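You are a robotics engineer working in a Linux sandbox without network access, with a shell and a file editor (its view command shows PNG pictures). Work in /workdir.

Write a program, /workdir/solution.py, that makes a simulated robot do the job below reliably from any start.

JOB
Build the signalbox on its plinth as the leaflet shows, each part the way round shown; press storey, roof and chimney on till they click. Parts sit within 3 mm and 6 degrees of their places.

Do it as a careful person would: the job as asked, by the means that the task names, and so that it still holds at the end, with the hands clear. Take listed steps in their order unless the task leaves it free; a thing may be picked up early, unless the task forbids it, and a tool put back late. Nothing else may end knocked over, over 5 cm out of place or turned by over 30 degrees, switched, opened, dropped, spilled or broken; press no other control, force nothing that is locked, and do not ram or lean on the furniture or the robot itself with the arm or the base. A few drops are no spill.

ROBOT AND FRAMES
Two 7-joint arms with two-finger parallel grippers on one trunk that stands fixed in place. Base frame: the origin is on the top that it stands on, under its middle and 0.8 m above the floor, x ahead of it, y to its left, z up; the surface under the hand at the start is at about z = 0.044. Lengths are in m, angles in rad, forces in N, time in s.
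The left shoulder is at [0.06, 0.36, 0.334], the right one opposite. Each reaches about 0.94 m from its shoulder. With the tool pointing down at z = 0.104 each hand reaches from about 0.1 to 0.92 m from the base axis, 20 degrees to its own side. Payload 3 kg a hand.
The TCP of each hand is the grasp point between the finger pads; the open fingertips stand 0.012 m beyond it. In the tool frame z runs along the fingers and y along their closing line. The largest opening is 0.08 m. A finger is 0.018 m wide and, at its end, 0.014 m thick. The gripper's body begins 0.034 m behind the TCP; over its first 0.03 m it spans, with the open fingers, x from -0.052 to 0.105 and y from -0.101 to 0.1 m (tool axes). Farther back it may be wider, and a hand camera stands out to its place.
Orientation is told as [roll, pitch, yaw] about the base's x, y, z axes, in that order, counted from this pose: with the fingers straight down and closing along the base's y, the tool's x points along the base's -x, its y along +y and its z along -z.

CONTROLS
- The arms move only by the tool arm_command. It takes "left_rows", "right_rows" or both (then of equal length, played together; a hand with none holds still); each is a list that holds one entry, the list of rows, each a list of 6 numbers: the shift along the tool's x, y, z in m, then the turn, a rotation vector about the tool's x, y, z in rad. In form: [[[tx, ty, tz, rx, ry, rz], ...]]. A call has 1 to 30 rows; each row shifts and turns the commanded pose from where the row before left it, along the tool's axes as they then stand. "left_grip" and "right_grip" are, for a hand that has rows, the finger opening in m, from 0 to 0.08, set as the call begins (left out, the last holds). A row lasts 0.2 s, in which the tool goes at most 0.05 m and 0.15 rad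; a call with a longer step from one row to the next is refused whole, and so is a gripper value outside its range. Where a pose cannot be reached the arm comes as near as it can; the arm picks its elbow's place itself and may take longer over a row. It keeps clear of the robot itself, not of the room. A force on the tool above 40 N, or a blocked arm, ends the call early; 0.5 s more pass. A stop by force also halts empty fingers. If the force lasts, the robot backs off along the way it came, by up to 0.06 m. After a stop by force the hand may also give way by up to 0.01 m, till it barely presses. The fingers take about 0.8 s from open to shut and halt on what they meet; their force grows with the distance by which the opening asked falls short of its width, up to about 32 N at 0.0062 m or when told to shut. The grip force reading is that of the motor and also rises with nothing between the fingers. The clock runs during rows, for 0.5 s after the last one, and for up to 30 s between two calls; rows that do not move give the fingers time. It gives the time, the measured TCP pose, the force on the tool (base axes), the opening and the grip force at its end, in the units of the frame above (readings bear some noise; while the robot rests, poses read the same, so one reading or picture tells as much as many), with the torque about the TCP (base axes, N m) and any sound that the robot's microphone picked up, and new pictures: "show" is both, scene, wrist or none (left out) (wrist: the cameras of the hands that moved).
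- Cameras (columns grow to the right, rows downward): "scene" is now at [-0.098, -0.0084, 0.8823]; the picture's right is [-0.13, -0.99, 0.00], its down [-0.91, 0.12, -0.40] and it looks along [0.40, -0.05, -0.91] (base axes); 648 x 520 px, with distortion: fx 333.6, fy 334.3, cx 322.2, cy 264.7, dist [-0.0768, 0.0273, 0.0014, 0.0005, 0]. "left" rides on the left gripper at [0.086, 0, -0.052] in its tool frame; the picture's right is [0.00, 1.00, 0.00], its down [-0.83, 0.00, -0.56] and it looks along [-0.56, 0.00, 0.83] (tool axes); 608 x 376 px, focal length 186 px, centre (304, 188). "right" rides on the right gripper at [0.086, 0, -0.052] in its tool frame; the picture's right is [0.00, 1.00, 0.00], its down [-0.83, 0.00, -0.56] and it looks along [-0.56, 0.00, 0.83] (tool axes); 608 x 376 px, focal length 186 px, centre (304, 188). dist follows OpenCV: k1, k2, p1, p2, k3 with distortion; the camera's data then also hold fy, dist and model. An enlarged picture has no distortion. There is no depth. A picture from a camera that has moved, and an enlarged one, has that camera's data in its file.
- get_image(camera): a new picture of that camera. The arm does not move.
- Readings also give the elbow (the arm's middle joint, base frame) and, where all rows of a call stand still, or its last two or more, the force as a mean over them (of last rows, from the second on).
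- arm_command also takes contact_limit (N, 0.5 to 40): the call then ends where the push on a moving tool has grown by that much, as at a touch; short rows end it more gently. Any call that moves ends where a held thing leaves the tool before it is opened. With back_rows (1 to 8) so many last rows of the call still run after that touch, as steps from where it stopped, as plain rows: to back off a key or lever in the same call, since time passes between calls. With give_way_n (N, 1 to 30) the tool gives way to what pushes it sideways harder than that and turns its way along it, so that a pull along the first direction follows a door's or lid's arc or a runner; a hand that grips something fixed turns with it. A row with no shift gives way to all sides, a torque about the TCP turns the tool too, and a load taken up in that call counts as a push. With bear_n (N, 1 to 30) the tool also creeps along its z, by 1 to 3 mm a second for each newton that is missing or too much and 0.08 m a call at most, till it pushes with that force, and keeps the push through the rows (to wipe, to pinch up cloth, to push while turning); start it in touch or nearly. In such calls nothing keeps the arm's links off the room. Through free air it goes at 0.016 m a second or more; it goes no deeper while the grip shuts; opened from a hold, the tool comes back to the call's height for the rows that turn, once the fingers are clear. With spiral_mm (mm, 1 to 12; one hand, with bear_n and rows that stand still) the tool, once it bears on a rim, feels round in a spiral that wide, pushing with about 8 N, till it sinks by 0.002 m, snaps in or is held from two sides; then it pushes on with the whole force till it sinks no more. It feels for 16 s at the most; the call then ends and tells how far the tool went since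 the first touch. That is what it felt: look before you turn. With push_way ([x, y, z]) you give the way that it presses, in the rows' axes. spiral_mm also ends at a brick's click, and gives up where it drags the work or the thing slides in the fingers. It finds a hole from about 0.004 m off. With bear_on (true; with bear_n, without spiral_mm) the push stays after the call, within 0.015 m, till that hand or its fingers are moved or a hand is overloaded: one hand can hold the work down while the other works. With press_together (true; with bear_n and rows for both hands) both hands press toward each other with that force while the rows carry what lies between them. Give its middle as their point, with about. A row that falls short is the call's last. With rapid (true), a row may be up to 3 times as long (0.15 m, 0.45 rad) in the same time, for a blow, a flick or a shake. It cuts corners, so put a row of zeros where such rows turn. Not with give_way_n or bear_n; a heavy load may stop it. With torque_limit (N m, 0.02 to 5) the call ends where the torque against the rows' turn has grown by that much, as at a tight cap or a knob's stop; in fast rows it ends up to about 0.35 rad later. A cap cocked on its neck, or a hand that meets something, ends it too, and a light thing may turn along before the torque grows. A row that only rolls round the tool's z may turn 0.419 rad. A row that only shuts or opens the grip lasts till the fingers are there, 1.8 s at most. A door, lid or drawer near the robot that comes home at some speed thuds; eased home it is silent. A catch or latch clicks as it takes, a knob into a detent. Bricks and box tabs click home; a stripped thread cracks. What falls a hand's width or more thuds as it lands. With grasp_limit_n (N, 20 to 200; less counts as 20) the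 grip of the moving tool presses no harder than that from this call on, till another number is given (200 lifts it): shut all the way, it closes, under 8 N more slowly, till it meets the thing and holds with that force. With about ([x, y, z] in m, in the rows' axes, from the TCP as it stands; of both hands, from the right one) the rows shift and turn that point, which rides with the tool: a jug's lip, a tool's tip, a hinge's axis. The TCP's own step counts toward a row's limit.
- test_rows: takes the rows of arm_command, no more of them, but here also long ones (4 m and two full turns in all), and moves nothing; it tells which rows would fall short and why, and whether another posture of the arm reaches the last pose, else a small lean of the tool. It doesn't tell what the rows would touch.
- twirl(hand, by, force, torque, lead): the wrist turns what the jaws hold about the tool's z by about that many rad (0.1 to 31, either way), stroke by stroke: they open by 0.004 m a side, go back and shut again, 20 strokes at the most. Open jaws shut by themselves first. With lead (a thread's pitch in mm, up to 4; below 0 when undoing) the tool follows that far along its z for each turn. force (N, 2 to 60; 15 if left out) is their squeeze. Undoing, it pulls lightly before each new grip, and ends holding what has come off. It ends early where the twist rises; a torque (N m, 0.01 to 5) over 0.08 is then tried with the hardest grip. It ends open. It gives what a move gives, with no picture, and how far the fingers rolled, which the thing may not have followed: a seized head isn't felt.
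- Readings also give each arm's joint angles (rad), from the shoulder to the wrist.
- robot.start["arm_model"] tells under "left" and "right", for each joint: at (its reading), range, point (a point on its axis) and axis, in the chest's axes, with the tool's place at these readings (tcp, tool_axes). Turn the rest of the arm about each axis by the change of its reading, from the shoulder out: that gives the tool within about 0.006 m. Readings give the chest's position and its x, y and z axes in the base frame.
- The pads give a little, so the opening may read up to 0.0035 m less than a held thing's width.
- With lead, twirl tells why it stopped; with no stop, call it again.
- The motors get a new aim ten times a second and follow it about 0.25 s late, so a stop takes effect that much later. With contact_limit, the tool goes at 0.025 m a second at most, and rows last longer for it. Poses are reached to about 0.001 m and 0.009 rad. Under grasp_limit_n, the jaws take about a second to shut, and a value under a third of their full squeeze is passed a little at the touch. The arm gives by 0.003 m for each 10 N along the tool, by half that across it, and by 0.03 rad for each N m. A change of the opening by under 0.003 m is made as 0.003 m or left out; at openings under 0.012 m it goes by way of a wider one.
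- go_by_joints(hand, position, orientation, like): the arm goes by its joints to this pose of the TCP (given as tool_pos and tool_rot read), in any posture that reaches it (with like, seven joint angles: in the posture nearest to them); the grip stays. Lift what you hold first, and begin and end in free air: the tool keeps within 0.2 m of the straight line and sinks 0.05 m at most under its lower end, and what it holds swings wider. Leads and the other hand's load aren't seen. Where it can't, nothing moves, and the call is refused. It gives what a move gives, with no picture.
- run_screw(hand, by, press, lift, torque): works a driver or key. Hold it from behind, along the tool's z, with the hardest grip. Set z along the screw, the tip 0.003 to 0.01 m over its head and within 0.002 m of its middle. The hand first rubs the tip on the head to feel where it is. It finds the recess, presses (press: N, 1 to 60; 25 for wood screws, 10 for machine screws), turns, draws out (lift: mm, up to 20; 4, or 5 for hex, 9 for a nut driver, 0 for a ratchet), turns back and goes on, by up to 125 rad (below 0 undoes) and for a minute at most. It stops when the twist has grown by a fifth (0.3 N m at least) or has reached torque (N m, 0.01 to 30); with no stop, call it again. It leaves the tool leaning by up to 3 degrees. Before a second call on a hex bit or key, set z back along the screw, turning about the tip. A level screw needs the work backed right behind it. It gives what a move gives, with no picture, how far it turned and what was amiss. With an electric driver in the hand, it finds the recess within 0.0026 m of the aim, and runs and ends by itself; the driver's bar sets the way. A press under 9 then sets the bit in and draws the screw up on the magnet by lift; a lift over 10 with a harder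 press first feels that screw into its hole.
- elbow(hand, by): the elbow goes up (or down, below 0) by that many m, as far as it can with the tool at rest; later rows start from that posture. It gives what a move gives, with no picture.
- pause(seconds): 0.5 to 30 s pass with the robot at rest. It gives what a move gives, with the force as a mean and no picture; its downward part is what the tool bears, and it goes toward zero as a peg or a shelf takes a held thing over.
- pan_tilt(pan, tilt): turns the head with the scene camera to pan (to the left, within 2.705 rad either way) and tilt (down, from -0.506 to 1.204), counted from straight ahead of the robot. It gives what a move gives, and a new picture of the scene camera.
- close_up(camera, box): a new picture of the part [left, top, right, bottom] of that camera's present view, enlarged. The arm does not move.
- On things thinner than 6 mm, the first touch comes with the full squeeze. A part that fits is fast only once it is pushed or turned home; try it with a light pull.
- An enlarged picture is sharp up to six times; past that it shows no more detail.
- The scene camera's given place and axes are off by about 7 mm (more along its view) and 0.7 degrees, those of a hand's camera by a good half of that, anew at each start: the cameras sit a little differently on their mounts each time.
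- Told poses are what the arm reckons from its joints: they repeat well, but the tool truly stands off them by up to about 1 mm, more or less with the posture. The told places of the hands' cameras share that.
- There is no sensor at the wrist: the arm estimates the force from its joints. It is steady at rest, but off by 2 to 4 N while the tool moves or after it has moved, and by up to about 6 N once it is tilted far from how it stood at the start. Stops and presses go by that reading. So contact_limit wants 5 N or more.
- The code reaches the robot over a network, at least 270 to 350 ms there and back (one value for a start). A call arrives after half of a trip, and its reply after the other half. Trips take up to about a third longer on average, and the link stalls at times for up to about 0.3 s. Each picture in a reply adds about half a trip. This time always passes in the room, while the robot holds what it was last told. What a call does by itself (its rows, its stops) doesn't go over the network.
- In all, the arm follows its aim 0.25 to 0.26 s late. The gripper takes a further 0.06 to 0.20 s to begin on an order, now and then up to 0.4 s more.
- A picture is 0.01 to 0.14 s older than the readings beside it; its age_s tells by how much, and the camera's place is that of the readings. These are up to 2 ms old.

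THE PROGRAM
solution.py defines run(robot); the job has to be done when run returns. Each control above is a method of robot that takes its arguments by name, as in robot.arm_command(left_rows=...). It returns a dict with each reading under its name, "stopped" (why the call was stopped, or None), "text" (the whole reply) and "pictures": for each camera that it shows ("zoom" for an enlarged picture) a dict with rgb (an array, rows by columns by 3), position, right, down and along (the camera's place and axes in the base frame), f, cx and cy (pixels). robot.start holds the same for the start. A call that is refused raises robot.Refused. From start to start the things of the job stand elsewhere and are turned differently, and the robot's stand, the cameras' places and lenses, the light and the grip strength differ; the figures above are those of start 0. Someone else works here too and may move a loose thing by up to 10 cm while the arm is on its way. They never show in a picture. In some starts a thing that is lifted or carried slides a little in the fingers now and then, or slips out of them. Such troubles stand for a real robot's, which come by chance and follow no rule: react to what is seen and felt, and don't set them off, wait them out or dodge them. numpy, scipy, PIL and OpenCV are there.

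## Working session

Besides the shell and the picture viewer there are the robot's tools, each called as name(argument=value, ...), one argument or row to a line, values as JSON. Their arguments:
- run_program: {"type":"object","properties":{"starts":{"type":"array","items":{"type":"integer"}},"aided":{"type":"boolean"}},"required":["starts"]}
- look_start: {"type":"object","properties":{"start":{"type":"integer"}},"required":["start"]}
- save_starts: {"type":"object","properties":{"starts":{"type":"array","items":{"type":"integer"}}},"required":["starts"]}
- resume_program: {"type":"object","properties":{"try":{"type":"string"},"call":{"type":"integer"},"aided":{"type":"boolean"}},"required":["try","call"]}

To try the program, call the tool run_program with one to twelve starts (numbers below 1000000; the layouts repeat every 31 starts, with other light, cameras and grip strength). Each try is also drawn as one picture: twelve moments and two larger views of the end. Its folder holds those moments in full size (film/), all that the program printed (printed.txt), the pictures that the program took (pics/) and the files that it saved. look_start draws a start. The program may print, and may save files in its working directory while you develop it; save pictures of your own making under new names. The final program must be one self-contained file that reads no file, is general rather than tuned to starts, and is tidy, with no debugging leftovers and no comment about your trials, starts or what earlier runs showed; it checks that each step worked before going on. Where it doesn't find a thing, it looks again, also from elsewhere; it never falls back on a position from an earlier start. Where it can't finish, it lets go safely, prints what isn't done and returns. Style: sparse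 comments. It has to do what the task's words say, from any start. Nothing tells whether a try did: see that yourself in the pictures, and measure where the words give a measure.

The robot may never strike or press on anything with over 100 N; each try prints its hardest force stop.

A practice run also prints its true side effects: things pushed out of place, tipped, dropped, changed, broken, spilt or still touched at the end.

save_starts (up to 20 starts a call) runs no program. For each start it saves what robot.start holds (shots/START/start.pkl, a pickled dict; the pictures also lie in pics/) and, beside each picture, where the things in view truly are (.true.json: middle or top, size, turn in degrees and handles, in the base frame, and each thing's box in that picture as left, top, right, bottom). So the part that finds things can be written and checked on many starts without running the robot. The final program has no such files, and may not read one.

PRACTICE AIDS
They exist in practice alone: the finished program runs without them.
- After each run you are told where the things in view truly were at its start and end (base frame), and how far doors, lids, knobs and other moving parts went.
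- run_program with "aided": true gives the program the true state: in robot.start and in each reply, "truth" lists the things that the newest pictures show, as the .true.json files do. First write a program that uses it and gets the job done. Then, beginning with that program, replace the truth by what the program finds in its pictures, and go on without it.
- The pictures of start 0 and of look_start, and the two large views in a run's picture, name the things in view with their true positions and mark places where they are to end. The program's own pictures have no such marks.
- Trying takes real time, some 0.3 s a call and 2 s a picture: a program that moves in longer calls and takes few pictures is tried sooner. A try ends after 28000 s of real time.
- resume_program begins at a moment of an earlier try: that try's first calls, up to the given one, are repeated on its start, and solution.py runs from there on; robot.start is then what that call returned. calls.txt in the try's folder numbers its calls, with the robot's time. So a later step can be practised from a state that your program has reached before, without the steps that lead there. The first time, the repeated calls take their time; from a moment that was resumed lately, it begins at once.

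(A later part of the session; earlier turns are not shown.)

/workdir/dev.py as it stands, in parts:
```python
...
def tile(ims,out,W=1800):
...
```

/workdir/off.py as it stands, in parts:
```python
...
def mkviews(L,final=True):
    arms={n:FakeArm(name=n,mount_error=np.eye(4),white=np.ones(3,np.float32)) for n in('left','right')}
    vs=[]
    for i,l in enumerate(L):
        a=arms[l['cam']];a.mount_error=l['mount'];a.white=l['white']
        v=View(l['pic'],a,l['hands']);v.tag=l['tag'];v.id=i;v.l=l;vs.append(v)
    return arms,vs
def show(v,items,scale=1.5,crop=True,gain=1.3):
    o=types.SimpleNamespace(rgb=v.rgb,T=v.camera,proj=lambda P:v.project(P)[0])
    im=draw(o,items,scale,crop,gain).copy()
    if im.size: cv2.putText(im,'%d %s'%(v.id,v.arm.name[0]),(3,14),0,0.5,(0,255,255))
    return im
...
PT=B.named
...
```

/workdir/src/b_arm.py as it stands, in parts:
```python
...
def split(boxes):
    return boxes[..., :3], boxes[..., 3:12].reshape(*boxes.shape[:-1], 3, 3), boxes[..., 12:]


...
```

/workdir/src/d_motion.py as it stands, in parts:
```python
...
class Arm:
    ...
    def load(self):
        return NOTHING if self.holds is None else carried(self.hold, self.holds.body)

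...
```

View /workdir/v/a.png

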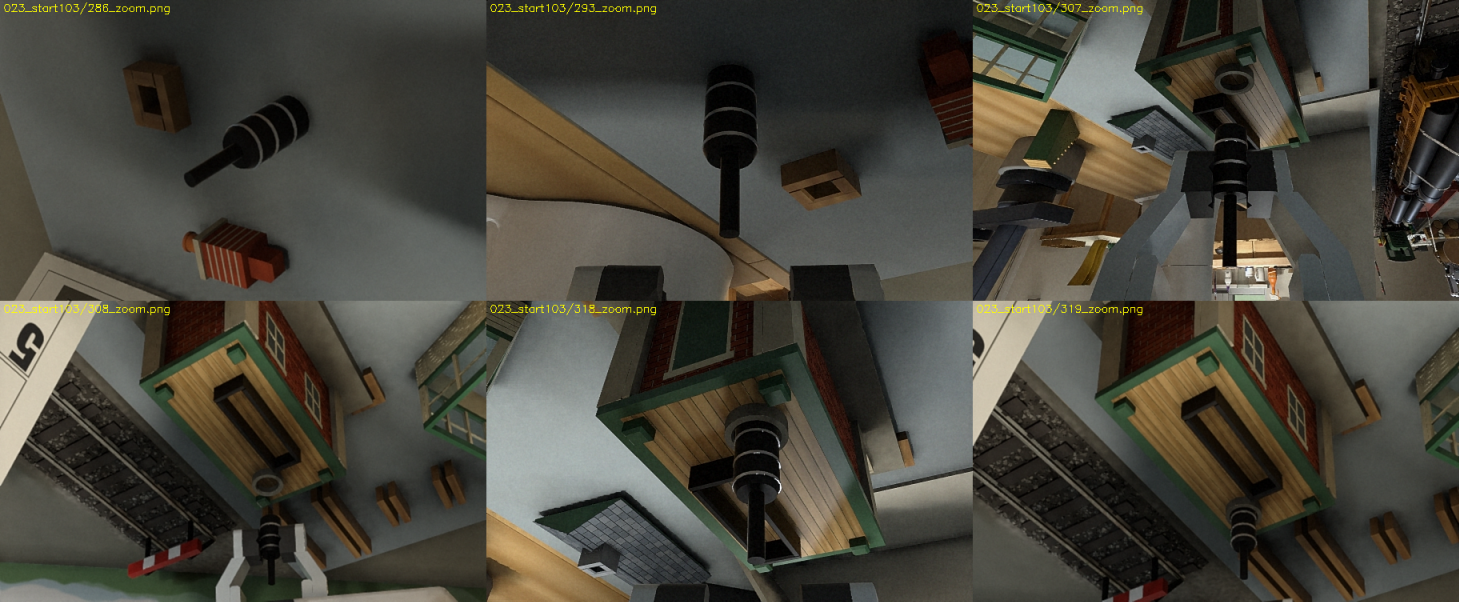

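```bash
cd /workdir; cat devtail.py; cat off.py; cat body_main.py; cat build_dev.sh
```

```text
import pickle, time, traceback, warnings
warnings.simplefilter('ignore')
NAMES = {'plinth': 'stone plinth', 'floor': 'plank floor', 'heater': 'black model heater', 'storey': 'glazed storey', 'roof': 'slate roof', 'chimney': 'brick chimney', 'stairs': 'green staircase'}
np.set_printoptions(suppress=True, linewidth=200)
def desc(T): return '%s %s' % (np.round(T[:3, 3] * 1e3, 1), np.round(Rotation.from_matrix(T[:3, :3]).as_euler('xyz', True), 1))
class Dev(BASE):
    def __init__(s, robot):
        s.log = []; s.moves = []; s.truth = {}; s.tag = ''; s.t = 0; s.n = 0; s.out = open('notes.txt', 'w', buffering=1); s.raw = open('raw.txt', 'w', buffering=1); s.brief = []
        super().__init__(robot); s.take(robot.start)
    def take(s, r):
        for t in r.get('truth') or []:
            if 'size' in t: s.truth[t['name']] = t
    def call(s, c, **a):
        if c == 'go_by_joints':
            h = getattr(s, a['hand']); s.moves.append([a['hand'], h.q, np.array(a['like']), h.other.q, h.width, False])
        try: r = super().call(c, **a)
        except Declined as e:
            if c == 'go_by_joints': s.moves[-1][-1] = True
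            else: s.note('REFUSED', c, str(e)[:150])
            raise
        except Trouble as e:
            s.n += 1; s.note('in', c, [desc(x.tool) for x in s.arms]); raise
        s.take(r); s.t = r.get('time_s', s.t); s.n += 1
        if c != 'close_up': print('##', s.n, c, {k: (len(v[0]) if 'rows' in k else v) for k, v in a.items() if k not in ('like', 'orientation')}, '\n', r['text'], file=s.raw)
        extra = [l for l in r['text'].split('\n') if l.strip() and not l.strip().startswith(('left_', 'right_', 'left joints', 'right joints', 'chest', 'head', 'time_s', 'stopped', 'truth', 'stops so far'))] if c != 'close_up' else []
        if r['stopped'] or extra: s.note('stop', str(r['stopped']).split(';')[0][-60:], extra or '')
        if c == 'close_up': s.pic = r['pictures']['zoom']
        return r
    def snap(s, arm, points, *a, **k):
        v = super().snap(arm, points, *a, **k); v.id = len(s.log)
        s.log.append(dict(tag=s.tag, cam=arm.name, pic=s.pic, hands=v.hands, mount=arm.mount_error.copy(), white=arm.white, TL=s.left.tool, TR=s.right.tool, wl=s.left.width, wr=s.right.width,
                          truth=dict(s.truth), t=s.t, n=s.n, racks=s.racks, holds={a.name: (a.holds.name, a.hold) for a in s.arms if a.holds}, poses={n: (p.pose, p.fitted) for n, p in s.named.items()}))
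        return v
    def word(s, x):
        if isinstance(x, Part):
            t = s.truth.get(NAMES.get(x.name, x.name))
            return '%s %s' % (x.name, desc(x.pose)) + (' off truth %s' % np.round((x.middle() - t['centre']) * 1e3, 1) if t else '')
        return desc(x) if getattr(x, 'shape', 0) == (4, 4) else np.round(x, 2) if isinstance(x, (float, np.floating, np.ndarray)) else x
    def note(s, *w):
        print('[%d %.0fs p%d]' % (s.n, s.t, len(s.log)), *map(s.word, w), file=s.out)
        if w[0] == 'TROUBLE' and len(s.brief) < 4: s.brief.append(1); print('%.0fs' % s.t, w[1])
    def install(s, part):
        s.tag = part.name; s.note('=====', part.name); return super().install(part)
    def save(s): pickle.dump(s.log, open('log.pkl', 'wb')); pickle.dump(s.moves, open('moves.pkl', 'wb'))
from dev import *
import time,types
exec(open('/workdir/src/d_motion.py').read());exec(open('/workdir/src/f_bench.py').read());exec(open('/workdir/src/g_grasp.py').read());exec(open('/workdir/src/h_plan.py').read());exec(open('/workdir/src/i_build.py').read())
class FakeArm:
    def __init__(s,**k): s.__dict__.update(k)
def mkviews(L,final=True):
    arms={n:FakeArm(name=n,mount_error=np.eye(4),white=np.ones(3,np.float32)) for n in('left','right')}
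    vs=[]
    for i,l in enumerate(L):
        a=arms[l['cam']];a.mount_error=l['mount'];a.white=l['white']
        v=View(l['pic'],a,l['hands']);v.tag=l['tag'];v.id=i;v.l=l;vs.append(v)
    return arms,vs
def show(v,items,scale=1.5,crop=True,gain=1.3):
    o=types.SimpleNamespace(rgb=v.rgb,T=v.camera,proj=lambda P:v.project(P)[0])
    im=draw(o,items,scale,crop,gain).copy()
    if im.size: cv2.putText(im,'%d %s'%(v.id,v.arm.name[0]),(3,14),0,0.5,(0,255,255))
    return im
rng=np.random.default_rng(0)
import glob
RUNS=[os.path.basename(r) for r in sorted(glob.glob('/workdir/runs/012_*'))]
B=Builder(types.SimpleNamespace(start=pickle.load(open('/workdir/shots/0/start.pkl','rb'))))
for a in B.arms: a.q=PARKED;a.tool=a.kin.forward(PARKED)[0]
PT=B.named
NAMES={'plinth': 'stone plinth', 'floor': 'plank floor', 'heater': 'black model heater', 'storey': 'glazed storey', 'roof': 'slate roof', 'chimney': 'brick chimney', 'stairs': 'green staircase'}
def desc(T): return '%s %s'%(np.round(T[:3,3]*1e3,1),np.round(Rotation.from_matrix(T[:3,:3]).as_euler('xyz',True),2))
def tr(L,n): return L[-1]['truth'].get(NAMES.get(n,n))
def prep(run):
    L=load(run);arms,vs=mkviews(L);cal=pickle.load(open('/workdir/cal.pkl','rb'))
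    B.plinth.pose=L[-1]['poses']['plinth'][0]
    if run in cal:
        for n,a in arms.items(): a.mount_error=cal[run][0][n]
        B.plinth.pose=cal[run][1]
    for p in B.parts: p.pose=None
    return L,vs
def err(p,T,t):
    d=np.linalg.norm(apply(T,p.shape.centre)-t['centre'])*1e3
    per=360/p.turns;y=(heading(T)/DEG-t['yaw']+per/2)%per-per/2
    return d,y,np.arccos(np.clip(T[2,2],-1,1))/DEG-t['tilt']
def truepose(p,L,views):
    t=tr(L,p.name);c=t['centre'];G=[]
    if t['tilt']>60:
        for r in TOPPLED[:4]:
            for y in np.arange(24)*np.pi/12: G.append(shift(*c)@rot_z(y)@r@shift(*-p.shape.centre))
    else:
        a=t['tilt']*DEG
        for y in np.arange(12)*np.pi/6: G.append(shift(*c)@pose(turn=(a*np.cos(y),a*np.sin(y),0))@rot_z(t['yaw']*DEG)@shift(*-p.shape.centre))
    G=np.array(G);P,s=climb(p.shape,G,views,[.003]*3,rng,150,20)
    P,s=climb(p.shape,P[:5],views,[.003]*3+[.0015]*5,rng,300)
    return fit(p.shape,P[0],views).pose
def layout(s):
    t=truth(s);w=t['long blind wall']['centre'];K=shift(w[0]-.0678,w[1]-.1797,.024)@rot_z(-np.pi/2);B.plinth.pose=K
    for p in B.parts:
        d=t.get(NAMES.get(p.name,p.name));p.fitted=False
        if d is None: p.pose=shift(.16,.12,0);continue
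        y,a=d['yaw']*DEG,d['tilt']*DEG
        if p.name=='chimney': R=rot_z(y)@rot_y(-a)
        elif d['tilt']>60: R=rot_z(y)@(rot_x(a) if p.name=='lever frame' else rot_y(a))
        else:
            k=apply(inv(K),d['centre']);R=(rot_y(-a) if k[1]+.222<k[0]+.251 else rot_x(-a))@rot_z(y)
        p.pose=shift(*d['centre'])@R@shift(*-p.shape.centre)
    B.racks=np.array([solid(np.multiply((-1,1),w.body[0,12]/MM),(side*2.5,side*8),(0,15),w.pose) for w in B.parts[:4] for side in (1,-1)])
def run(robot):
    import resource
    d = Dev(robot)
    try:
        d.build()
    except Trouble as e:
        print('GAVE UP', e)
    except Exception:
        print(traceback.format_exc()[-500:])
    finally:
        try: d.withdraw()
        finally: print('%.0fs cpu %.0f mem %d fitted' % (d.t, time.process_time(), resource.getrusage(0).ru_maxrss / 1e3), sum(p.fitted for p in d.parts)); d.save()
cd /workdir; (cat src/[a-h]_*.py; sed '/^def run(robot)/,$d' src/i_build.py; echo "BASE = Builder"; cat devtail.py body.py) > solution.py; python3 -c "import ast;ast.parse(open('solution.py').read())"
```

```bash
cd /workdir; cat > pv.py <<'E'
import sys
from off import *
run=sys.argv[1];L=load(run);arms,vs=mkviews(L)
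ims=[]
for i in map(int,sys.argv[2].split(',')):
    v=vs[i];l=v.l;items=[]
    if len(sys.argv)>3:
        for h,(n,H) in l['holds'].items(): items.append((PT[n].shape,(l['TL'] if h=='left' else l['TR'])@H))
    im=show(v,items,0.9,False)
    ims.append(im)
tile(ims,'v/a.png',1700)
E
python3 pv.py 023_start103 79,80,81,82,85,86 h
```

```text
(no output)
```

View /workdir/v/a.png

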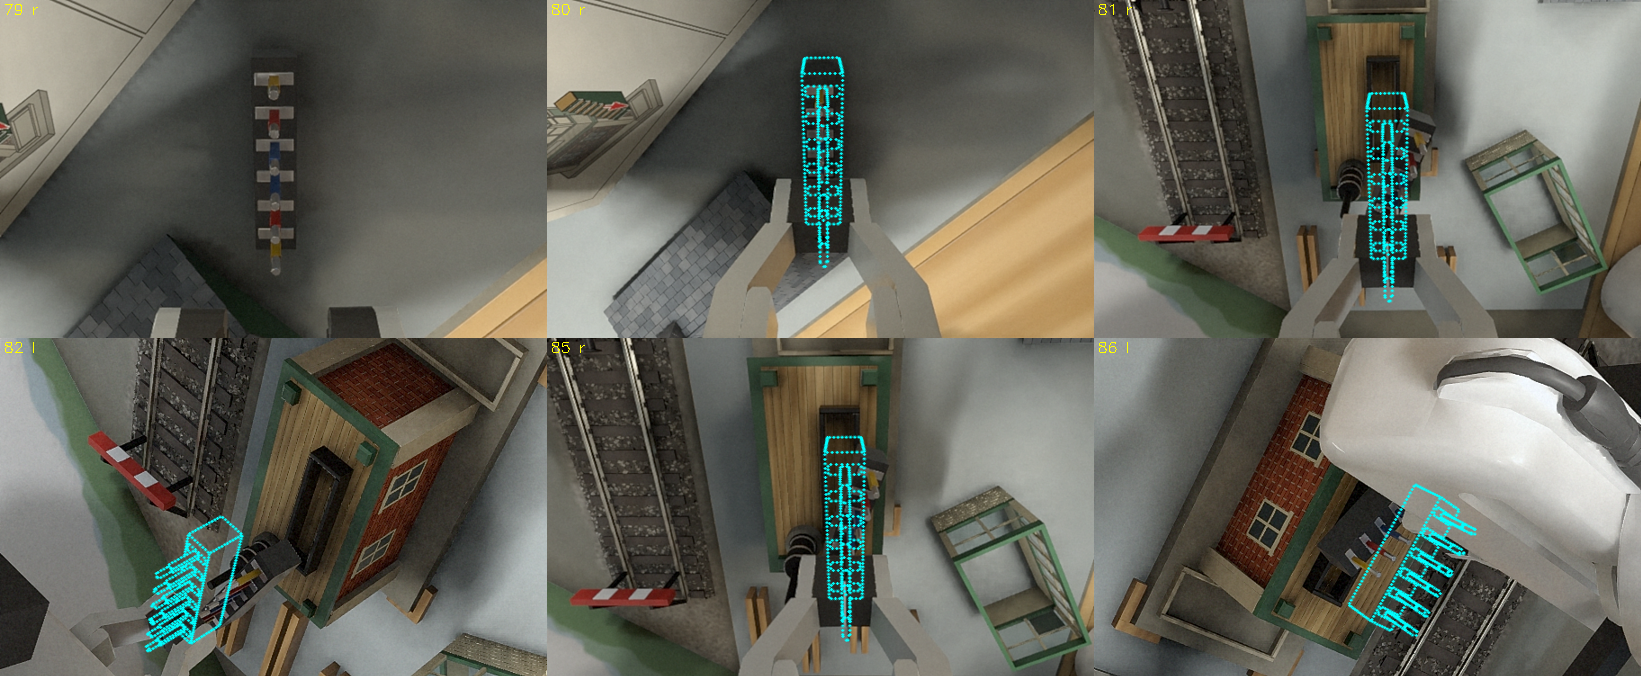

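```bash
cd /workdir; awk '/===== chimney/{f=1} f' runs/023_start110/notes.txt | cut -c1-200 | head -24; grep -n "blocked\|TROUBLE\|met " runs/023_start{96,100,108,112}/notes.txt | cut -c1-230
```

```text
[404 841s p109] ===== chimney
[417 871s p111] examine chimney 0.8 [0.93 0.94] [0.35 0.31]
[417 871s p111] found chimney [ 273.6 -369.3   21.1] [  -2.3   86.9 -128.1] off truth [0.  0.6 0.1] [0.97 0.98]
[417 871s p111] grasp right 0.01 way 8 merit 0.67 onward 0.2 stage [10.3  0.  26.1] [ 0. 84.  0.]
[417 871s p111] grasp right 0.01 way 8 merit 0.67 onward 0.2 stage [-10.3   0.   26.1] [  0.  84. 180.]
[425 916s p112] before grasp 0.95 167 [-0.54 -0.46 -0.69 -0.07 -0.18  0.17]
[426 919s p112] stop None ['the right forearm leant on something, up to 7 N']
[427 921s p112] stop None ['the right forearm leant on something, up to 5 N']
[427 921s p112] gripped 14.7 15.0 [-1.7 -0.2  2.7]
[429 923s p112] deliver stage 0.08 [  45.9 -146.    -2. ] [44.9 90.   0. ]
[429 923s p112] TROUBLE no free way for the right arm
[430 923s p113] gauge 0.7 88 [-1.05 -0.26 -1.49 -0.02  0.15 -0.07] [0.69 0.48 0.45 0.54]
[430 923s p113] deliver stage 0.06 [  40.2 -160.    -2. ] [-0.1 90.   0. ]
[430 923s p113] TROUBLE no free way for the right arm
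[431 923s p114] gauge 0.74 90 [-0.75  0.03  0.19 -0.02 -0.55 -0.01] [0.71 0.55 0.57 0.51]
[431 923s p114] deliver stage 0.04 [  46.  -174.1   -2. ] [-45.1  90.    0. ]
[431 923s p114] TROUBLE no free way for the right arm
[432 923s p115] gauge 0.76 80 [-0.47  0.08  0.21 -0.02 -0.15 -0.  ] [0.73 0.52 0.53 0.58]
[432 923s p115] deliver stage 0.03 [  79.8 -160.    -2. ] [179.9  90.    0. ]
[432 923s p115] TROUBLE no free way for the right arm
[433 923s p116] gauge 0.78 80 [-0.16  0.03  0.15 -0.01  0.08 -0.02] [0.74 0.57 0.56 0.5 ]
[433 923s p116] deliver stage 0.02 [  60.  -140.2   -2. ] [89.9 90.   0. ]
[433 923s p116] TROUBLE no free way for the right arm
[434 923s p117] gauge 0.81 80 [-0.17  0.12  0.21  0.01 -0.08 -0.04] [0.76 0.6  0.52 0.61]
runs/023_start108/notes.txt:168:[350 752s p96] stop ed (left hand): the arm was blocked (arm near the other arm) 
runs/023_start108/notes.txt:169:[350 752s p96] TROUBLE stopped (left hand): the arm was blocked (arm near the other arm); the commanded pose is now the measured one
runs/023_start108/notes.txt:226:[479 1038s p120] TROUBLE the chimney slipped out of the fingers
runs/023_start108/notes.txt:252:[557 1184s p135] TROUBLE the fingers met something on the way to the stairs
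```

```bash
cd /workdir; cat src/f_bench.py
```

```text
# ---------------------------------------------------------------- the bench, and looking at it

UNEXPLORED = np.array([solid((-100, 1200), (-900, 900), (-100, 120)), solid((360, 1200), (-900, 900), (0, 290)),
                       solid((550, 700), (-900, 900), (0, 1200), rot_z(53.3 * DEG)), *ROBOT_BOXES])
GROUND = np.array([solid((-900, 900), (-700, 900), (-100, -24)), solid((-251, 549), (-222, 98), (-100, -10))])
FURNISHING = np.array([
    solid((122, 550), (0, 30), (0, 306), shift(0, -0.090, -0.005) @ rot_x(-30 * DEG)),
    solid((122, 550), (-60, 110), (-10, 40)), solid((122, 550), (-25, 110), (40, 100)), solid((122, 550), (10, 110), (100, 255)),
    solid((45, 900), (112, 215), (-24, 80)), solid((60, 900), (215, 600), (-24, 150)), solid((380, 650), (130, 330), (-24, 300)),
    solid((-165, 100), (112, 215), (-24, -9)), solid((-162, -100), (130, 200), (-24, 20)),
    solid((-900, 900), (280, 400), (-24, 1200), rot_z(53.3 * DEG)),
    solid((-79, 103), (-54, 54), (-10, -4)), solid((440, 460), (-182, -162), (-10, 0))])
PATCHES = [('left', 0.42, 0.25), ('left', 0.23, 0.25), ('left', 0.24, -0.02), ('right', 0.24, -0.1), ('right', 0.22, -0.33)]
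FAR_PATCHES = [('left', 0.55, 0.12), ('left', 0.28, 0.45), ('left', 0.08, 0.12), ('right', 0.08, -0.15), ('right', 0.25, -0.52)]
PLAINEST_LAST = ['window wall', 'door wall', 'long blind wall', 'short blind wall', 'roof', 'storey', 'floor',
                 'stairs', 'chimney', 'heater', 'lever frame']


def lattice(xs, ys, step):
    x, y = np.meshgrid(np.arange(*xs, step), np.arange(*ys, step))
    return np.c_[x.ravel(), y.ravel(), np.zeros(x.size)]


def disc(middle, radius, step):
    points = lattice((-radius, radius), (-radius, radius), step)
    return points[np.linalg.norm(points, axis=1) < radius] + (middle[0], middle[1], 0)


WORKSPACE = lattice((0.08, 0.53), (-0.52, 0.46), 0.007)
TABLE = lattice((0, 0.75), (-0.6, 0.6), 0.007)


def in_sight(eyes, points, boxes):
    """For each eye, which of the points no box hides."""
    c, R, h = split(boxes)
    start = np.einsum('ebi,bij->ebj', eyes[:, None] - c, R)[:, None].astype(np.float32)
    rate = np.einsum('pbi,bij->pbj', points[:, None] - c, R).astype(np.float32) - start + np.float32(1e-9)
    middle, spread = -start / rate, h.astype(np.float32) / np.abs(rate)
    enter, leave = (middle - spread).max(-1), (middle + spread).min(-1)
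    return ~((enter < leave) & (leave > 0) & (enter < 0.99)).any(2)


def insight(part, eyes, boxes, count=80):
    """How firmly a picture from each eye would fix the part's pose."""
    shape, T = part.shape, part.pose
    points, runs = apply(T, shape.points[:count]), shape.runs[:count] @ T[:3, :3].T
    outlook = ((apply(inv(T), eyes) - shape.centre) @ OUTLOOKS.T).argmax(1)
    rays = points - eyes[:, None]
    pull = np.cross(rays, runs) / (rays ** 2).sum(2, keepdims=True)
    pull *= (shape.edge_shows[outlook, :count] & in_sight(eyes, points, boxes))[..., None]
    J = np.concatenate([pull, np.cross(points - part.middle(), pull) / shape.radius], 2)
    return J.transpose(0, 2, 1) @ J


def outline_of(target):
    return target.outline() if isinstance(target, Part) else target


def sight_worth(target, eyes, boxes, earlier):
    """What a picture of a part, or of some points, from each eye would add to those from the earlier eyes."""
    if isinstance(target, Part):
        firmness = insight(target, np.vstack([eyes] + earlier), boxes)
        return np.linalg.det(4 * np.eye(6) + firmness[len(eyes):].sum(0) + firmness[:len(eyes)]) ** 0.5
    ways = unit(np.vstack([eyes] + earlier) - target.mean(0))
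    aside = np.linalg.norm(np.cross(ways[:len(eyes), None], ways[len(eyes):]), axis=2).min(1, initial=1)
    return in_sight(eyes, target[::1 + len(target) // 40], boxes).mean(1) ** 2 * (0.15 + aside)


class Bench(Rig):
    def __init__(self, robot):
        super().__init__(robot)
        self.plinth, self.parts = plinth_part(), kit_parts()
        self.named = {part.name: part for part in self.parts + [self.plinth]}
        self.racks, self.sightings, self.plinth_views, self.posts = NOTHING, [], [], []

    def ground(self):
        return carried(self.plinth.pose, GROUND)

    def things(self, *left_out):
        """Boxes for all that stands on the ground."""
        if self.plinth.pose is None:
            return ROBOT_BOXES
        names = [part.name for part in left_out if part]
        known = [part.boxes() for name, part in self.named.items() if part.pose is not None and name not in names]
        return np.vstack([carried(self.plinth.pose, FURNISHING), ROBOT_BOXES, self.racks] + known)

    def scene(self, *left_out):
        return UNEXPLORED if self.plinth.pose is None else np.vstack([self.ground(), self.things(*left_out)])

    def go(self, arm, q):
        arm.travel(q, self.scene(arm.holds))

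    def park(self, arm):
        if np.abs(arm.q - PARKED).max() > 0.3:
            try:
                self.go(arm, PARKED)
            except NoWay:
                self.go(arm.other, PARKED)
                self.go(arm, PARKED)

    def snap(self, arm, points, margin=0.01):
        """An enlarged picture of the points from where the arm stands."""
        local = apply(inv(arm.eye()), points)
        depth = np.maximum(local[:, 2:], 0.03)
        uv, border = local[:, :2] / depth * FOCAL + FRAME / 2, margin / depth * FOCAL
        low, high = np.clip((uv - border).min(0), 0, FRAME), np.clip((uv + border).max(0), 0, FRAME)
        half = FRAME / 2 * np.clip(((high - low) / FRAME).max(), 1 / 6, 1)
        middle = np.clip((low + high) / 2, half, FRAME - half)
        box = np.round(np.r_[middle - half, middle + half]).astype(int).tolist()
        picture = self.call('close_up', camera=arm.name, box=box)['pictures']['zoom']
        return View(picture, arm, np.vstack([arm.bulk(), arm.other.bulk(), ROBOT_BOXES]))

    def move_to_see(self, arm, target, distances, slants, blockers, earlier):
        """Bring the camera to the sight of the target that adds most to those from the earlier camera poses, if there is one."""
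        points, scene = outline_of(target), self.scene(arm.holds)
        aims = [rot_z(azimuth) @ rot_y(np.pi - slant * DEG) @ shift(z=-distance)
                for distance in np.atleast_1d(distances) for slant in slants for azimuth in np.arange(12) * np.pi / 6]
        aims = shift(*(points.min(0) + points.max(0)) / 2) @ np.array(aims)
        worth = sight_worth(target, aims[:, :3, 3], np.vstack([blockers, arm.other.bulk()]), [eye[:3, 3] for eye in earlier])
        holds = np.array([rot_z(roll * DEG) @ rot_x(-0.25) @ inv(CAMERA) for roll in (90, 30, 150, -90)])
        goals, worth = (aims[:, None] @ holds).reshape(-1, 4, 4), np.repeat(worth, len(holds))
        free = separation(carried(goals, arm.outline()), arm.surroundings(scene)) > 0.025
        free &= worth > 0.15 * (worth * free).max()
        q, ease = arm.reach(goals[free], scene)
        merit = np.clip(ease - 0.03, 0, 0.6) * worth[free] * arm.nearness(q) ** 0.5
        for eye in earlier:
            merit *= 1 + 0.15 * np.linalg.norm(goals[free, :3, 1] - eye[:3, 0], axis=1)
        for k in np.argsort(-merit)[:min(4, np.count_nonzero(merit))]:
            with contextlib.suppress(NoWay):
                self.go(arm, q[k])
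                return True
        return False

    def look(self, arm, target, distances, slants, count, blockers, earlier=(), margin=0.01):
        views = []
        while len(views) < count and self.move_to_see(arm, target, distances, slants, blockers, [view.camera for view in [*earlier, *views]]):
            views.append(self.snap(arm, outline_of(target), margin))
        return views

    def look_at(self, target, *how, **more):
        """The same, with the nearer arm if it can."""
        for arm in self.arms if outline_of(target)[:, 1].mean() > -0.04 else self.arms[::-1]:
            if arm.holds is None:
                self.park(arm.other)
                views = self.look(arm, target, *how, **more)
                if views:
                    return views
        return []

    def places(self, points, scene):
        """Poses at the points on which a loose part can rest: level, or sloping over the board's edge."""
        table, board = self.ground()
        low, high = table[2] + table[14], board[2] + board[14]
        points = np.c_[points[:, :2], np.full(len(points), high)]
        edge = board[None] + np.r_[np.zeros(14), 1]
        out = point_distance(points, edge)[:, 0]
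        level = standing_at(points - np.outer(out > 0, UP) * (high - low))
        near = np.abs(out - 0.01) < 0.035
        fall = np.hstack([point_distance(points[near] + MM * axis, edge) - out[near, None] for axis in np.eye(3)[:2]])
        sloping = standing_at(points[near] - np.outer(np.clip(0.25 * out[near], -0.004, 0.012), UP))
        sloping[:, :3, :3] = Rotation.from_rotvec(0.25 * np.cross(UP, unit(np.c_[fall, 0 * out[near]]))).as_matrix()
        places = np.vstack([level, sloping])
        return places[point_distance(places[:, :3, 3] + (0, 0, 0.016), scene).min(1) > 0]

    def find_plinth(self):
        self.park(self.right)
        area, views = lattice((0.25, 0.56), (-0.1, 0.26), 0.007) + (0, 0, 0.014), []
        for _ in range(3):
            views += self.look(self.left, area, 0.45, (15, 30), 3, self.things(), views)
            self.left.white = white_of(views)
            for guess in sweep(self.plinth, UPRIGHT, standing_at(area), views, NOTHING, self.random, 3)[0]:
                if self.calibrate(self.look(self.left, self.plinth.outline(guess), 0.36, (20, 35, 50), 4, self.things()), guess):
                    return
        raise Trouble('the plinth is not to be seen')

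    def calibrate(self, views, T):
        """Learn from pictures of the plinth where it stands and how the cameras sit."""
        for tolerances in ([0.008] * 5 + [0.004] * 5 + [0.002] * 5, [0.003] * 3 + [0.0015] * 4):
            seen = Sighting(self.plinth, T, views, tolerances, self.random)
            seen.home, seen.hold = shift(*T[:2, 3], 0.024) @ rot_z(heading(T)), within((1e3, 1e3, 0.3), (0.03, 0.03, 100))
            reconcile([seen], self.arms)
            T = seen.pose
        self.note('calibrate', T, seen.shares, seen.trust)
        if len(views) < 3 or np.median(seen.shares * (seen.trust > 0.2)) < 0.65:
            return False
        self.plinth.pose, self.plinth_views, self.sightings = shift(*T[:3, 3]) @ rot_z(heading(T)), views, [seen]
        return True

    def scan(self, patches):
        views = []
        for name, *middle in patches:
            arm, points = getattr(self, name), self.places(disc(middle, 0.19, 0.03), self.scene(*self.parts))[:, :3, 3]
            self.park(arm.other)
            views += self.look(arm, points + (0, 0, 0.02), 0.42, (5, 20, 32), 2, self.things(*self.parts)) if len(points) else []
        return views

    def guesses(self, part, rests, points, views, count=6):
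        scene, things = self.scene(part), self.things(part)
        places = np.vstack([self.places(points, scene), self.perches(points, part)])
        return sweep(part, rests, places, [view.behind(things) for view in views], scene, self.random, count)

    def perches(self, points, part):
        """Poses at the points on top of the plinth and, for a part that was dropped, of the other parts."""
        below = [other.boxes() for other in self.named.values()
                 if other.pose is not None and other is not part and (part.dropped or other is self.plinth)]
        eye = np.array([0.3, 0, 20])
        depths = box_depths(eye, points - eye, np.vstack(below))
        return standing_at(eye + (points - eye)[depths < 1] * depths[depths < 1, None])

    def survey(self):
        self.find_plinth()
        views = self.scan(PATCHES)
        self.right.white = white_of([view for view in views if view.arm is self.right] or views)
        closer = self.look(self.right, self.plinth.outline(), 0.27, (20, 35, 50), 4, self.things(self.plinth))
        self.calibrate(self.plinth_views + [view.behind(self.things(self.plinth)) for view in closer], self.plinth.pose)
        for part in map(self.named.get, PLAINEST_LAST):
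            poses, scores = self.guesses(part, UPRIGHT + part.topples, WORKSPACE, views)
            part.pose = poses[0]
            self.note('survey', part, scores[:3])
        walls = [part for part in self.parts if 'wall' in part.name]
        self.racks = np.array([solid(np.multiply((-1, 1), wall.body[0, 12] / MM), (side * 2.5, side * 8), (0, 15), wall.pose)
                               for wall in walls for side in (1, -1)])

    def examine(self, part, guess):
        """Look closely where the part may lie, and tell whether it is there."""
        part.pose, things, views = guess, self.things(part), []
        for count in (2, 1):
            views += self.look_at(part, 0.25, (20, 35, 50), count, things, views, margin=0.025)
            if not views:
                break
            shown = [view.behind(things) for view in views]
            half_turned = guess @ shift(*part.shape.centre) @ rot_z(np.pi) @ shift(*-part.shape.centre)
            found = np.vstack([self.guesses(part, rests, disc(part.middle(), 0.022, 0.005), views, 4)[0]
                               for rests in [UPRIGHT + TOPPLED] + [LEANING] * part.dropped])
            poses, scores = climb(part.shape, np.vstack([[guess, half_turned], found]), shown, [0.003] * 3 + [0.0015] * 3, self.random, 300)
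            seen = max((Sighting(part, T, shown, [0.002] * 3 + [0.001] * 3, self.random)
                        for T in poses[distinct(part.shape, poses, scores, 4, 0.002)]), key=Sighting.merit)
            self.note('examine', part.name, seen.merit(), seen.shares, seen.scores)
            if seen.merit() > 0.6 and len(views) > 1:
                self.settle(part, seen)
                self.sightings.append(seen)
                reconcile(self.sightings, self.arms)
                part.pose = seen.pose
                self.note('found', part, seen.trust)
                return True
            if seen.merit() < 0.5:
                break
        part.pose = None
        return False

    def settle(self, part, seen):
        """Where the part is seen to lie about level on the table or the board, take it to lie just so."""
        reconcile(self.sightings + [seen], self.arms)
        up = seen.pose[2, :3]
        lean = np.cross(seen.pose[:3, np.abs(up).argmax()] * np.sign(up[np.abs(up).argmax()]), UP)
        level = nudge(seen.pose, np.r_[0, 0, 0, lean])
        for floor in self.ground():
            sink = part.outline(level)[:, 2].min() - floor[2] - floor[14]
            if np.linalg.norm(lean) < 2 * DEG and abs(sink) < 0.003:
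                seen.home, seen.hold = raised(level, -sink), within((1e3, 1e3, 0.7), (0.3, 0.3, 100))

    def locate(self, part):
        """Find the part: where it was seen last, else around there, else anywhere in reach."""
        if part.pose is not None:
            guess = part.pose
            part.forget()
            if self.examine(part, guess):
                return
        around = disc(part.last_seen, 0.18, 0.007)
        for attempt in range(4):
            if attempt % 2:
                points, views = TABLE, self.scan(PATCHES + FAR_PATCHES)
            else:
                targets = np.vstack([self.places(around, self.scene(*self.parts))[:, :3, 3], part.last_seen])
                points, views = around, self.look_at(targets, 0.38 - 0.03 * attempt, (5, 20, 32), 3 + attempt, self.things(*self.parts))
            poses, scores = self.guesses(part, UPRIGHT + TOPPLED, points, views)
            if part.dropped or attempt > 1:
                leaning, their_scores = self.guesses(part, LEANING, points, views)
                poses = np.vstack([poses, leaning])[np.argsort(-np.r_[scores, their_scores - 0.02])]
                scores = np.sort(np.r_[scores, their_scores - 0.02])[::-1]
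            middles = poses[:, :3, :3] @ part.shape.centre + poses[:, :3, 3]
            fresh = [k for k in range(len(poses)) if (np.linalg.norm(middles[:k] - middles[k], axis=1) > 0.02).all()]
            self.note('search', part.name, middles[fresh], scores[fresh], poses[0])
            if any(self.examine(part, poses[k]) for k in fresh[:1 + (attempt + 1) // 2]):
                return
        raise Trouble('the %s is not to be found' % part.name)

    def check_door(self, storey):
        """The storey's ends differ only in the door: look at one, and turn the pose round if need be."""
        patch = np.array([(57, y, z) for y in (7, 12, 18) for z in (5, 10, 16)]) * MM
        both, votes = np.vstack([patch, patch * (1, -1, 1)]), 0
        ends = {1: storey.pose, -1: storey.pose @ rot_z(np.pi)}
        for side in sorted(ends, key=lambda side: -apply(ends[side], patch[0])[2]) * 2:
            points = apply(ends[side], both)
            for view in self.look_at(points + 0.01 * ends[side][:3, 0], 0.25, (35, 50), 1, self.things(), margin=0.03):
                eye = view.camera[:3, 3]
                if in_sight(eye[None], points, self.things()).mean() > 0.7 and unit(eye - points[0]) @ ends[side][:3, 0] > 0.2:
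                    u, v = np.clip(view.project(points)[0], 0, view.size - 1).astype(int).T
                    door, boards = np.median(view.evidence(0)[8 + GREEN][v, u].reshape(2, -1), axis=1) / 127
                    votes += side * np.clip(3 * (door - boards - 0.5), -1, 1)
                    self.note('door', side, door, boards)
            if abs(votes) > 0.8:
                break
        storey.pose = ends[1 if votes >= 0 else -1]

    def note(self, *words):
        pass
```

```bash
cd /workdir; cat src/b_arm.py; grep -n "^def \|^class \|    def " src/a_geom.py src/c_vision.py | cut -d: -f3- | tr '\n' ';' | tr -s ' '
```

```text
# ---------------------------------------------------------------- collision boxes

def solid(xs, ys, zs, T=np.eye(4)):
    """An oriented box (given in mm) as one row: centre, axes, half sizes."""
    span = np.array([xs, ys, zs]) * MM
    return np.r_[apply(T, span.mean(1)), T[:3, :3].ravel(), np.abs(span[:, 1] - span[:, 0]) / 2]


def split(boxes):
    return boxes[..., :3], boxes[..., 3:12].reshape(*boxes.shape[:-1], 3, 3), boxes[..., 12:]


def carried(T, boxes):
    c, R, h = split(np.asarray(boxes))
    turn = T[..., None, :3, :3]
    c = (turn @ c[..., None])[..., 0] + T[..., None, :3, 3]
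    return np.concatenate([c, (turn @ R).reshape(*c.shape[:-1], 9), np.broadcast_to(h, c.shape)], -1)


def point_distance(points, boxes):
    c, R, h = split(boxes)
    local = points @ R.transpose(1, 0, 2).reshape(3, -1) - np.einsum('bi,bij->bj', c, R).ravel()
    out = np.abs(local.reshape(*points.shape[:-1], len(boxes), 3)) - h
    return np.sqrt((np.maximum(out, 0) ** 2).sum(-1)) + np.minimum(out.max(-1), 0)


def separation(moving, fixed, enough=0.03):
    """Least separating-axis gap between each set of moving boxes and the fixed boxes."""
    least = np.full(len(moving), enough)
    if not len(fixed):
        return least
    reach = np.linalg.norm(moving[..., 12:], axis=-1)[..., None]
    n, i, j = np.nonzero(point_distance(moving[..., :3], fixed) < reach + enough)
    (ca, Ra, ha), (cb, Rb, hb) = split(moving[n, i]), split(fixed[j])
    R = Ra.transpose(0, 2, 1) @ Rb
    t = ((cb - ca)[:, None] @ Ra)[:, 0]
    A = np.abs(R)
    gaps = [np.abs(t) - ha - (A @ hb[..., None])[..., 0],
            np.abs((t[:, None] @ R)[:, 0]) - hb - (ha[:, None] @ A)[:, 0]]
    p, q = [1, 2, 0], [2, 0, 1]
    for k, u, v in zip(range(3), p, q):
        length = np.sqrt(np.maximum(1 - R[:, k] ** 2, 0))
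        apart = (np.abs(t[:, [v]] * R[:, u] - t[:, [u]] * R[:, v]) - ha[:, [u]] * A[:, v] - ha[:, [v]] * A[:, u]
                 - hb[:, p] * A[:, k][:, q] - hb[:, q] * A[:, k][:, p])
        gaps.append(np.where(length > 0.02, apart / np.maximum(length, 0.02), -1))
    np.minimum.at(least, n, np.hstack(gaps).max(1))
    return least


NOTHING = np.zeros((0, 15))
PALM = np.array([
    solid((-20, 20), (-102, 102), (-108, -34)),
    solid((-53, -20), (-18, 18), (-80, -40)),
    solid((-14, 14), (-15, 15), (-14, 14), shift(0.092, 0, -0.064) @ rot_y(-34 * DEG)),
    solid((-32, 32), (-6, 6), (-6, 6), shift(0.056, 0, -0.084) @ rot_y(-20 * DEG)),
    solid((-45, 45), (-45, 45), (-160, -96)),
    solid((-12, 12), (-104, 104), (-128, -108)),
    solid((-75, -20), (-75, 75), (-150, -108)),
])


def finger_boxes(width):
    w = width / MM / 2
    return np.array([box for s in (1, -1) for box in (
        solid((-9, 9), (s * w, s * (w + 14.5)), (-8, 12)),
        solid((-10, 10), (s * (w + 6), s * (w + 21)), (-18, -8)),
        solid((-10.5, 10.5), (s * (w + 6), s * (w + 27)), (-34, -18)))])


def hand_boxes(width):
    return np.vstack([PALM, finger_boxes(width)])


ROBOT_BOXES = np.array(
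    [solid((-70, 50), (-50, 50), (0, 130)), solid((-25, 25), (-25, 25), (100, 950), rot_y(-9 * DEG))]
    + [box for y in (360, -360) for box in (solid((-100, 135), (y - 95, y + 95), (0, 35)),
                                            solid((-70, 130), (y - 72, y + 72), (0, 150)),
                                            solid((-5, 125), (y - 65, y + 65), (0, 280)))])
PEDESTAL_AXES = np.array([solid((60, 60), (y, y), (60, 140)) for y in (360, -360)])


# ---------------------------------------------------------------- arm kinematics

def turn_between(axis, u, v):
    return np.arctan2(np.cross(u, v) @ axis, (u * v).sum(-1) - (u @ axis) * (v @ axis))


def two_turns(outer, inner, u, v, side):
    """Angles about two axes at right angles that take u to v, and whether there are any."""
    along_outer, along_inner = v @ outer, u @ inner
    rest = (v * v).sum(-1) - along_outer ** 2 - along_inner ** 2
    between = (np.multiply.outer(along_outer, outer) + np.multiply.outer(along_inner, inner)
               + np.multiply.outer(side * np.sqrt(np.abs(rest)), np.cross(outer, inner)))
    return turn_between(outer, between, v), turn_between(inner, u, between), rest > 0


class Kinematics:
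    def __init__(self, model, chest):
        self.zero = np.array(model['at'])
        self.low, self.high = np.array(model['range']).T
        self.axes = unit(np.array(model['axis']))
        self.points = np.array(model['point']) + chest
        self.tool = np.eye(4)
        self.tool[:3, :3] = Rotation.from_matrix(np.array(model['tool_axes']).T).as_matrix()
        self.tool[:3, 3] = np.array(model['tcp']) + chest
        self.cross = np.array([np.cross(np.eye(3), a) for a in self.axes])
        self._place_balls()

    def _place_balls(self):
        shoulder, _, upper, elbow, wrist = self.points[:5]
        a = self.axes
        fore = a[4] * np.sign(a[4] @ (wrist - elbow))
        balls = [(0, shoulder + s * 0.06 * a[1], 0.072) for s in (1, -1)]
        balls += [(1, shoulder + s * (upper - shoulder), 0.062) for s in (0.35, 0.6, 0.85)]
        balls += [(2, elbow + s * 0.055 * a[3], 0.068) for s in (1, -1)]
        balls += [(4, wrist - back * fore - out * a[5], r) for back, out, r in (
            (0.34, 0, 0.062), (0.28, 0, 0.062), (0.21, 0, 0.06), (0.14, 0.04, 0.05),
            (0.07, 0.07, 0.045), (0, 0.07, 0.058), (0, 0, 0.055))]
        balls += [(5, apply(self.tool, (0, 0, z)), 0.05) for z in (-0.19, -0.25)]
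        balls += [(5, (wrist + apply(self.tool, (0, 0, -0.21))) / 2, 0.055)]
        self.arm_balls = len(balls)
        balls += [(6, apply(self.tool, p), r) for p, r in (
            ((0, 0, -0.135), 0.06), ((0, 0, -0.07), 0.055), ((0, 0.07, -0.075), 0.048),
            ((0, -0.07, -0.075), 0.048), ((0.09, 0, -0.065), 0.028),
            ((0, 0.04, -0.008), 0.03), ((0, -0.04, -0.008), 0.03))]
        self.ball_link, self.ball_at, self.ball_size = (np.array(x) for x in zip(*balls))

    def spin(self, joint, angles):
        t, K = np.asarray(angles)[:, None, None], self.cross[joint]
        return np.eye(3) + np.sin(t) * K + (1 - np.cos(t)) * (K @ K)

    def frames(self, q):
        t = (np.atleast_2d(q) - self.zero)[..., None, None]
        G = np.zeros((len(t), 7, 4, 4))
        G[..., :3, :3] = np.eye(3) + np.sin(t) * self.cross + (1 - np.cos(t)) * (self.cross @ self.cross)
        G[..., :3, 3] = self.points - (G[..., :3, :3] @ self.points[..., None])[..., 0]
        G[..., 3, 3] = 1
        for i in range(1, 7):
            G[:, i] = G[:, i - 1] @ G[:, i]
        return G

    def forward(self, q):
        return self.frames(q)[:, 6] @ self.tool

    def balls(self, q):
        G = self.frames(q)[:, self.ball_link]
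        return (G[..., :3, :3] @ self.ball_at[..., None])[..., 0] + G[..., :3, 3]

    def follow(self, goals, q, steps=6):
        """Postures that the arm comes to when it moves from q to nearby tool poses, and whether it gets there."""
        q = q + np.zeros((len(goals), 1))
        for k in range(steps + 1):
            G = self.frames(q)
            T = G[:, 6] @ self.tool
            error = np.c_[goals[:, :3, 3] - T[:, :3, 3],
                          0.3 * turn_of(goals[:, :3, :3] @ T[:, :3, :3].transpose(0, 2, 1))]
            if k == steps:
                return q, np.linalg.norm(error, axis=1) < 0.001
            axes = (G[..., :3, :3] @ self.axes[..., None])[..., 0]
            points = (G[..., :3, :3] @ self.points[..., None])[..., 0] + G[..., :3, 3]
            Jt = np.concatenate([np.cross(axes, T[:, None, :3, 3] - points), 0.3 * axes], 2)
            step = (Jt @ np.linalg.solve(Jt.transpose(0, 2, 1) @ Jt + 1e-4 * np.eye(6), error[..., None]))[..., 0]
            q += step / np.maximum(1, np.abs(step).max(1, keepdims=True) / 0.25)
            q = np.clip(q, self.low + 0.03, self.high - 0.03)

    def postures(self, goals, rolls=40):
        """All postures for a batch of tool poses, over a sweep of the last joint: which pose, and joint angles."""
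        a, p = self.axes, self.points
        shoulder, elbow, wrist = p[0], p[3], p[4]
        which = np.repeat(np.arange(len(goals)), rolls)
        t7 = np.tile(np.linspace(self.low[6] + 0.1, self.high[6] - 0.1, rolls), len(goals)) - self.zero[6]
        G = (goals @ inv(self.tool))[which]
        R6 = G[:, :3, :3] @ self.spin(6, -t7)
        to_shoulder = shoulder - (R6 @ (wrist - p[6]) + G[:, :3, :3] @ p[6] + G[:, :3, 3])
        fore, upper = wrist - elbow, shoulder - elbow
        bend = (fore @ fore + upper @ upper - (to_shoulder ** 2).sum(1)) / (2 * np.sqrt((fore @ fore) * (upper @ upper)))
        now = turn_between(a[3], fore, upper)
        t4 = now - np.sign(now) * np.arccos(np.clip(bend, -1, 1))
        R4 = self.spin(3, t4)
        found = []
        for side in (1, -1):
            t5, t6, fits = two_turns(a[4], a[5], (to_shoulder[:, None] @ R6)[:, 0], upper @ R4 - fore, side)
            R3 = R6 @ (R4 @ self.spin(4, t5) @ self.spin(5, t6)).transpose(0, 2, 1)
            for flip in (1, -1):
                t1, t2, _ = two_turns(a[0], a[1], a[2], R3 @ a[2], flip)
                rest = (self.spin(0, t1) @ self.spin(1, t2)).transpose(0, 2, 1) @ R3
                q = self.zero + np.c_[t1, t2, turn_between(a[2], a[1], rest @ a[1]), t4, t5, t6, t7]
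                middle = (self.low + self.high) / 2
                q = (q - middle + np.pi) % (2 * np.pi) + middle - np.pi
                good = fits & (np.abs(bend) < 1) & (self.slack(q) > 0.05) & (np.abs(q[:, 2]) < 2.0)
                found.append(np.c_[which, q][good])
        found = np.vstack(found)
        return found[:, 0].astype(int), found[:, 1:]

    def slack(self, q):
        return np.minimum(q - self.low, self.high - q).min(-1)
def unit(v):;def pose(p=(0, 0, 0), turn=(0, 0, 0)):;def shift(x=0.0, y=0.0, z=0.0):;def standing_at(points):;def raised(T, height):;def rot_x(a):;def rot_y(a):;def rot_z(a):;def inv(T):;def apply(T, p):;def turn_of(T):;def gap(A, B):;def nudge(T, step):;def offset(A, B):;def blend(A, B, s):;def heading(T):;def block(xs, ys, zs, colour):;def rod(x, y, radii, zs, colour, sides=16):;def rim(xs, ys, zs, width, colour):;def mirrored(pieces, sx=(1, -1), sy=(1, -1)):;def sphere(n):;class Shape:; def __init__(self, pieces, spacing=3.0):; def _scatter_spots(self, triangles, random):; def piece_at(self, p):; def _are_real(self, edges):; def unhidden(self, eye, points):; def edges_seen(self, eye, count=None):;def blur(image, sigma):;def ramp(value, middle, span):;def box_depths(eye, rays, boxes):;class View:; def __init__(self, picture, arm, hands):; def camera(self):; def behind(self, boxes):; def project(self, points):; def shows(self, points):; def tone(self, level=0):; def shrunk(self, level):; def evidence(self, level):; def _gradients(self, level):; def _edge_maps(self, level):; def _colour_maps(self, level):; def busy(self):;def white_of(views):;def likeness(shape, poses, views, tolerance, count):;def jostle(shape, poses, spread, copies, random):;def distinct(shape, poses, scores, count, apart):;def climb(shape, poses, views, tolerances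, random, count=120, copies=40, unlikely=lambda poses: 0):;def edge_offsets(view, points, runs, span):;def within(millimetres, degrees):;def fit(shape, T, views, spans=(1.5, 1.0, 0.6, 0.5), prior=None):;def resting(shape, turn):;def is_steady(shape, turn):;def sweep(part, rests, places, views, scene, random, count=6):; def unlikely(poses):;class Sighting:; def __init__(self, part, T, views, tolerances, random):; def merit(self):;def reconcile(sightings, arms):;
```

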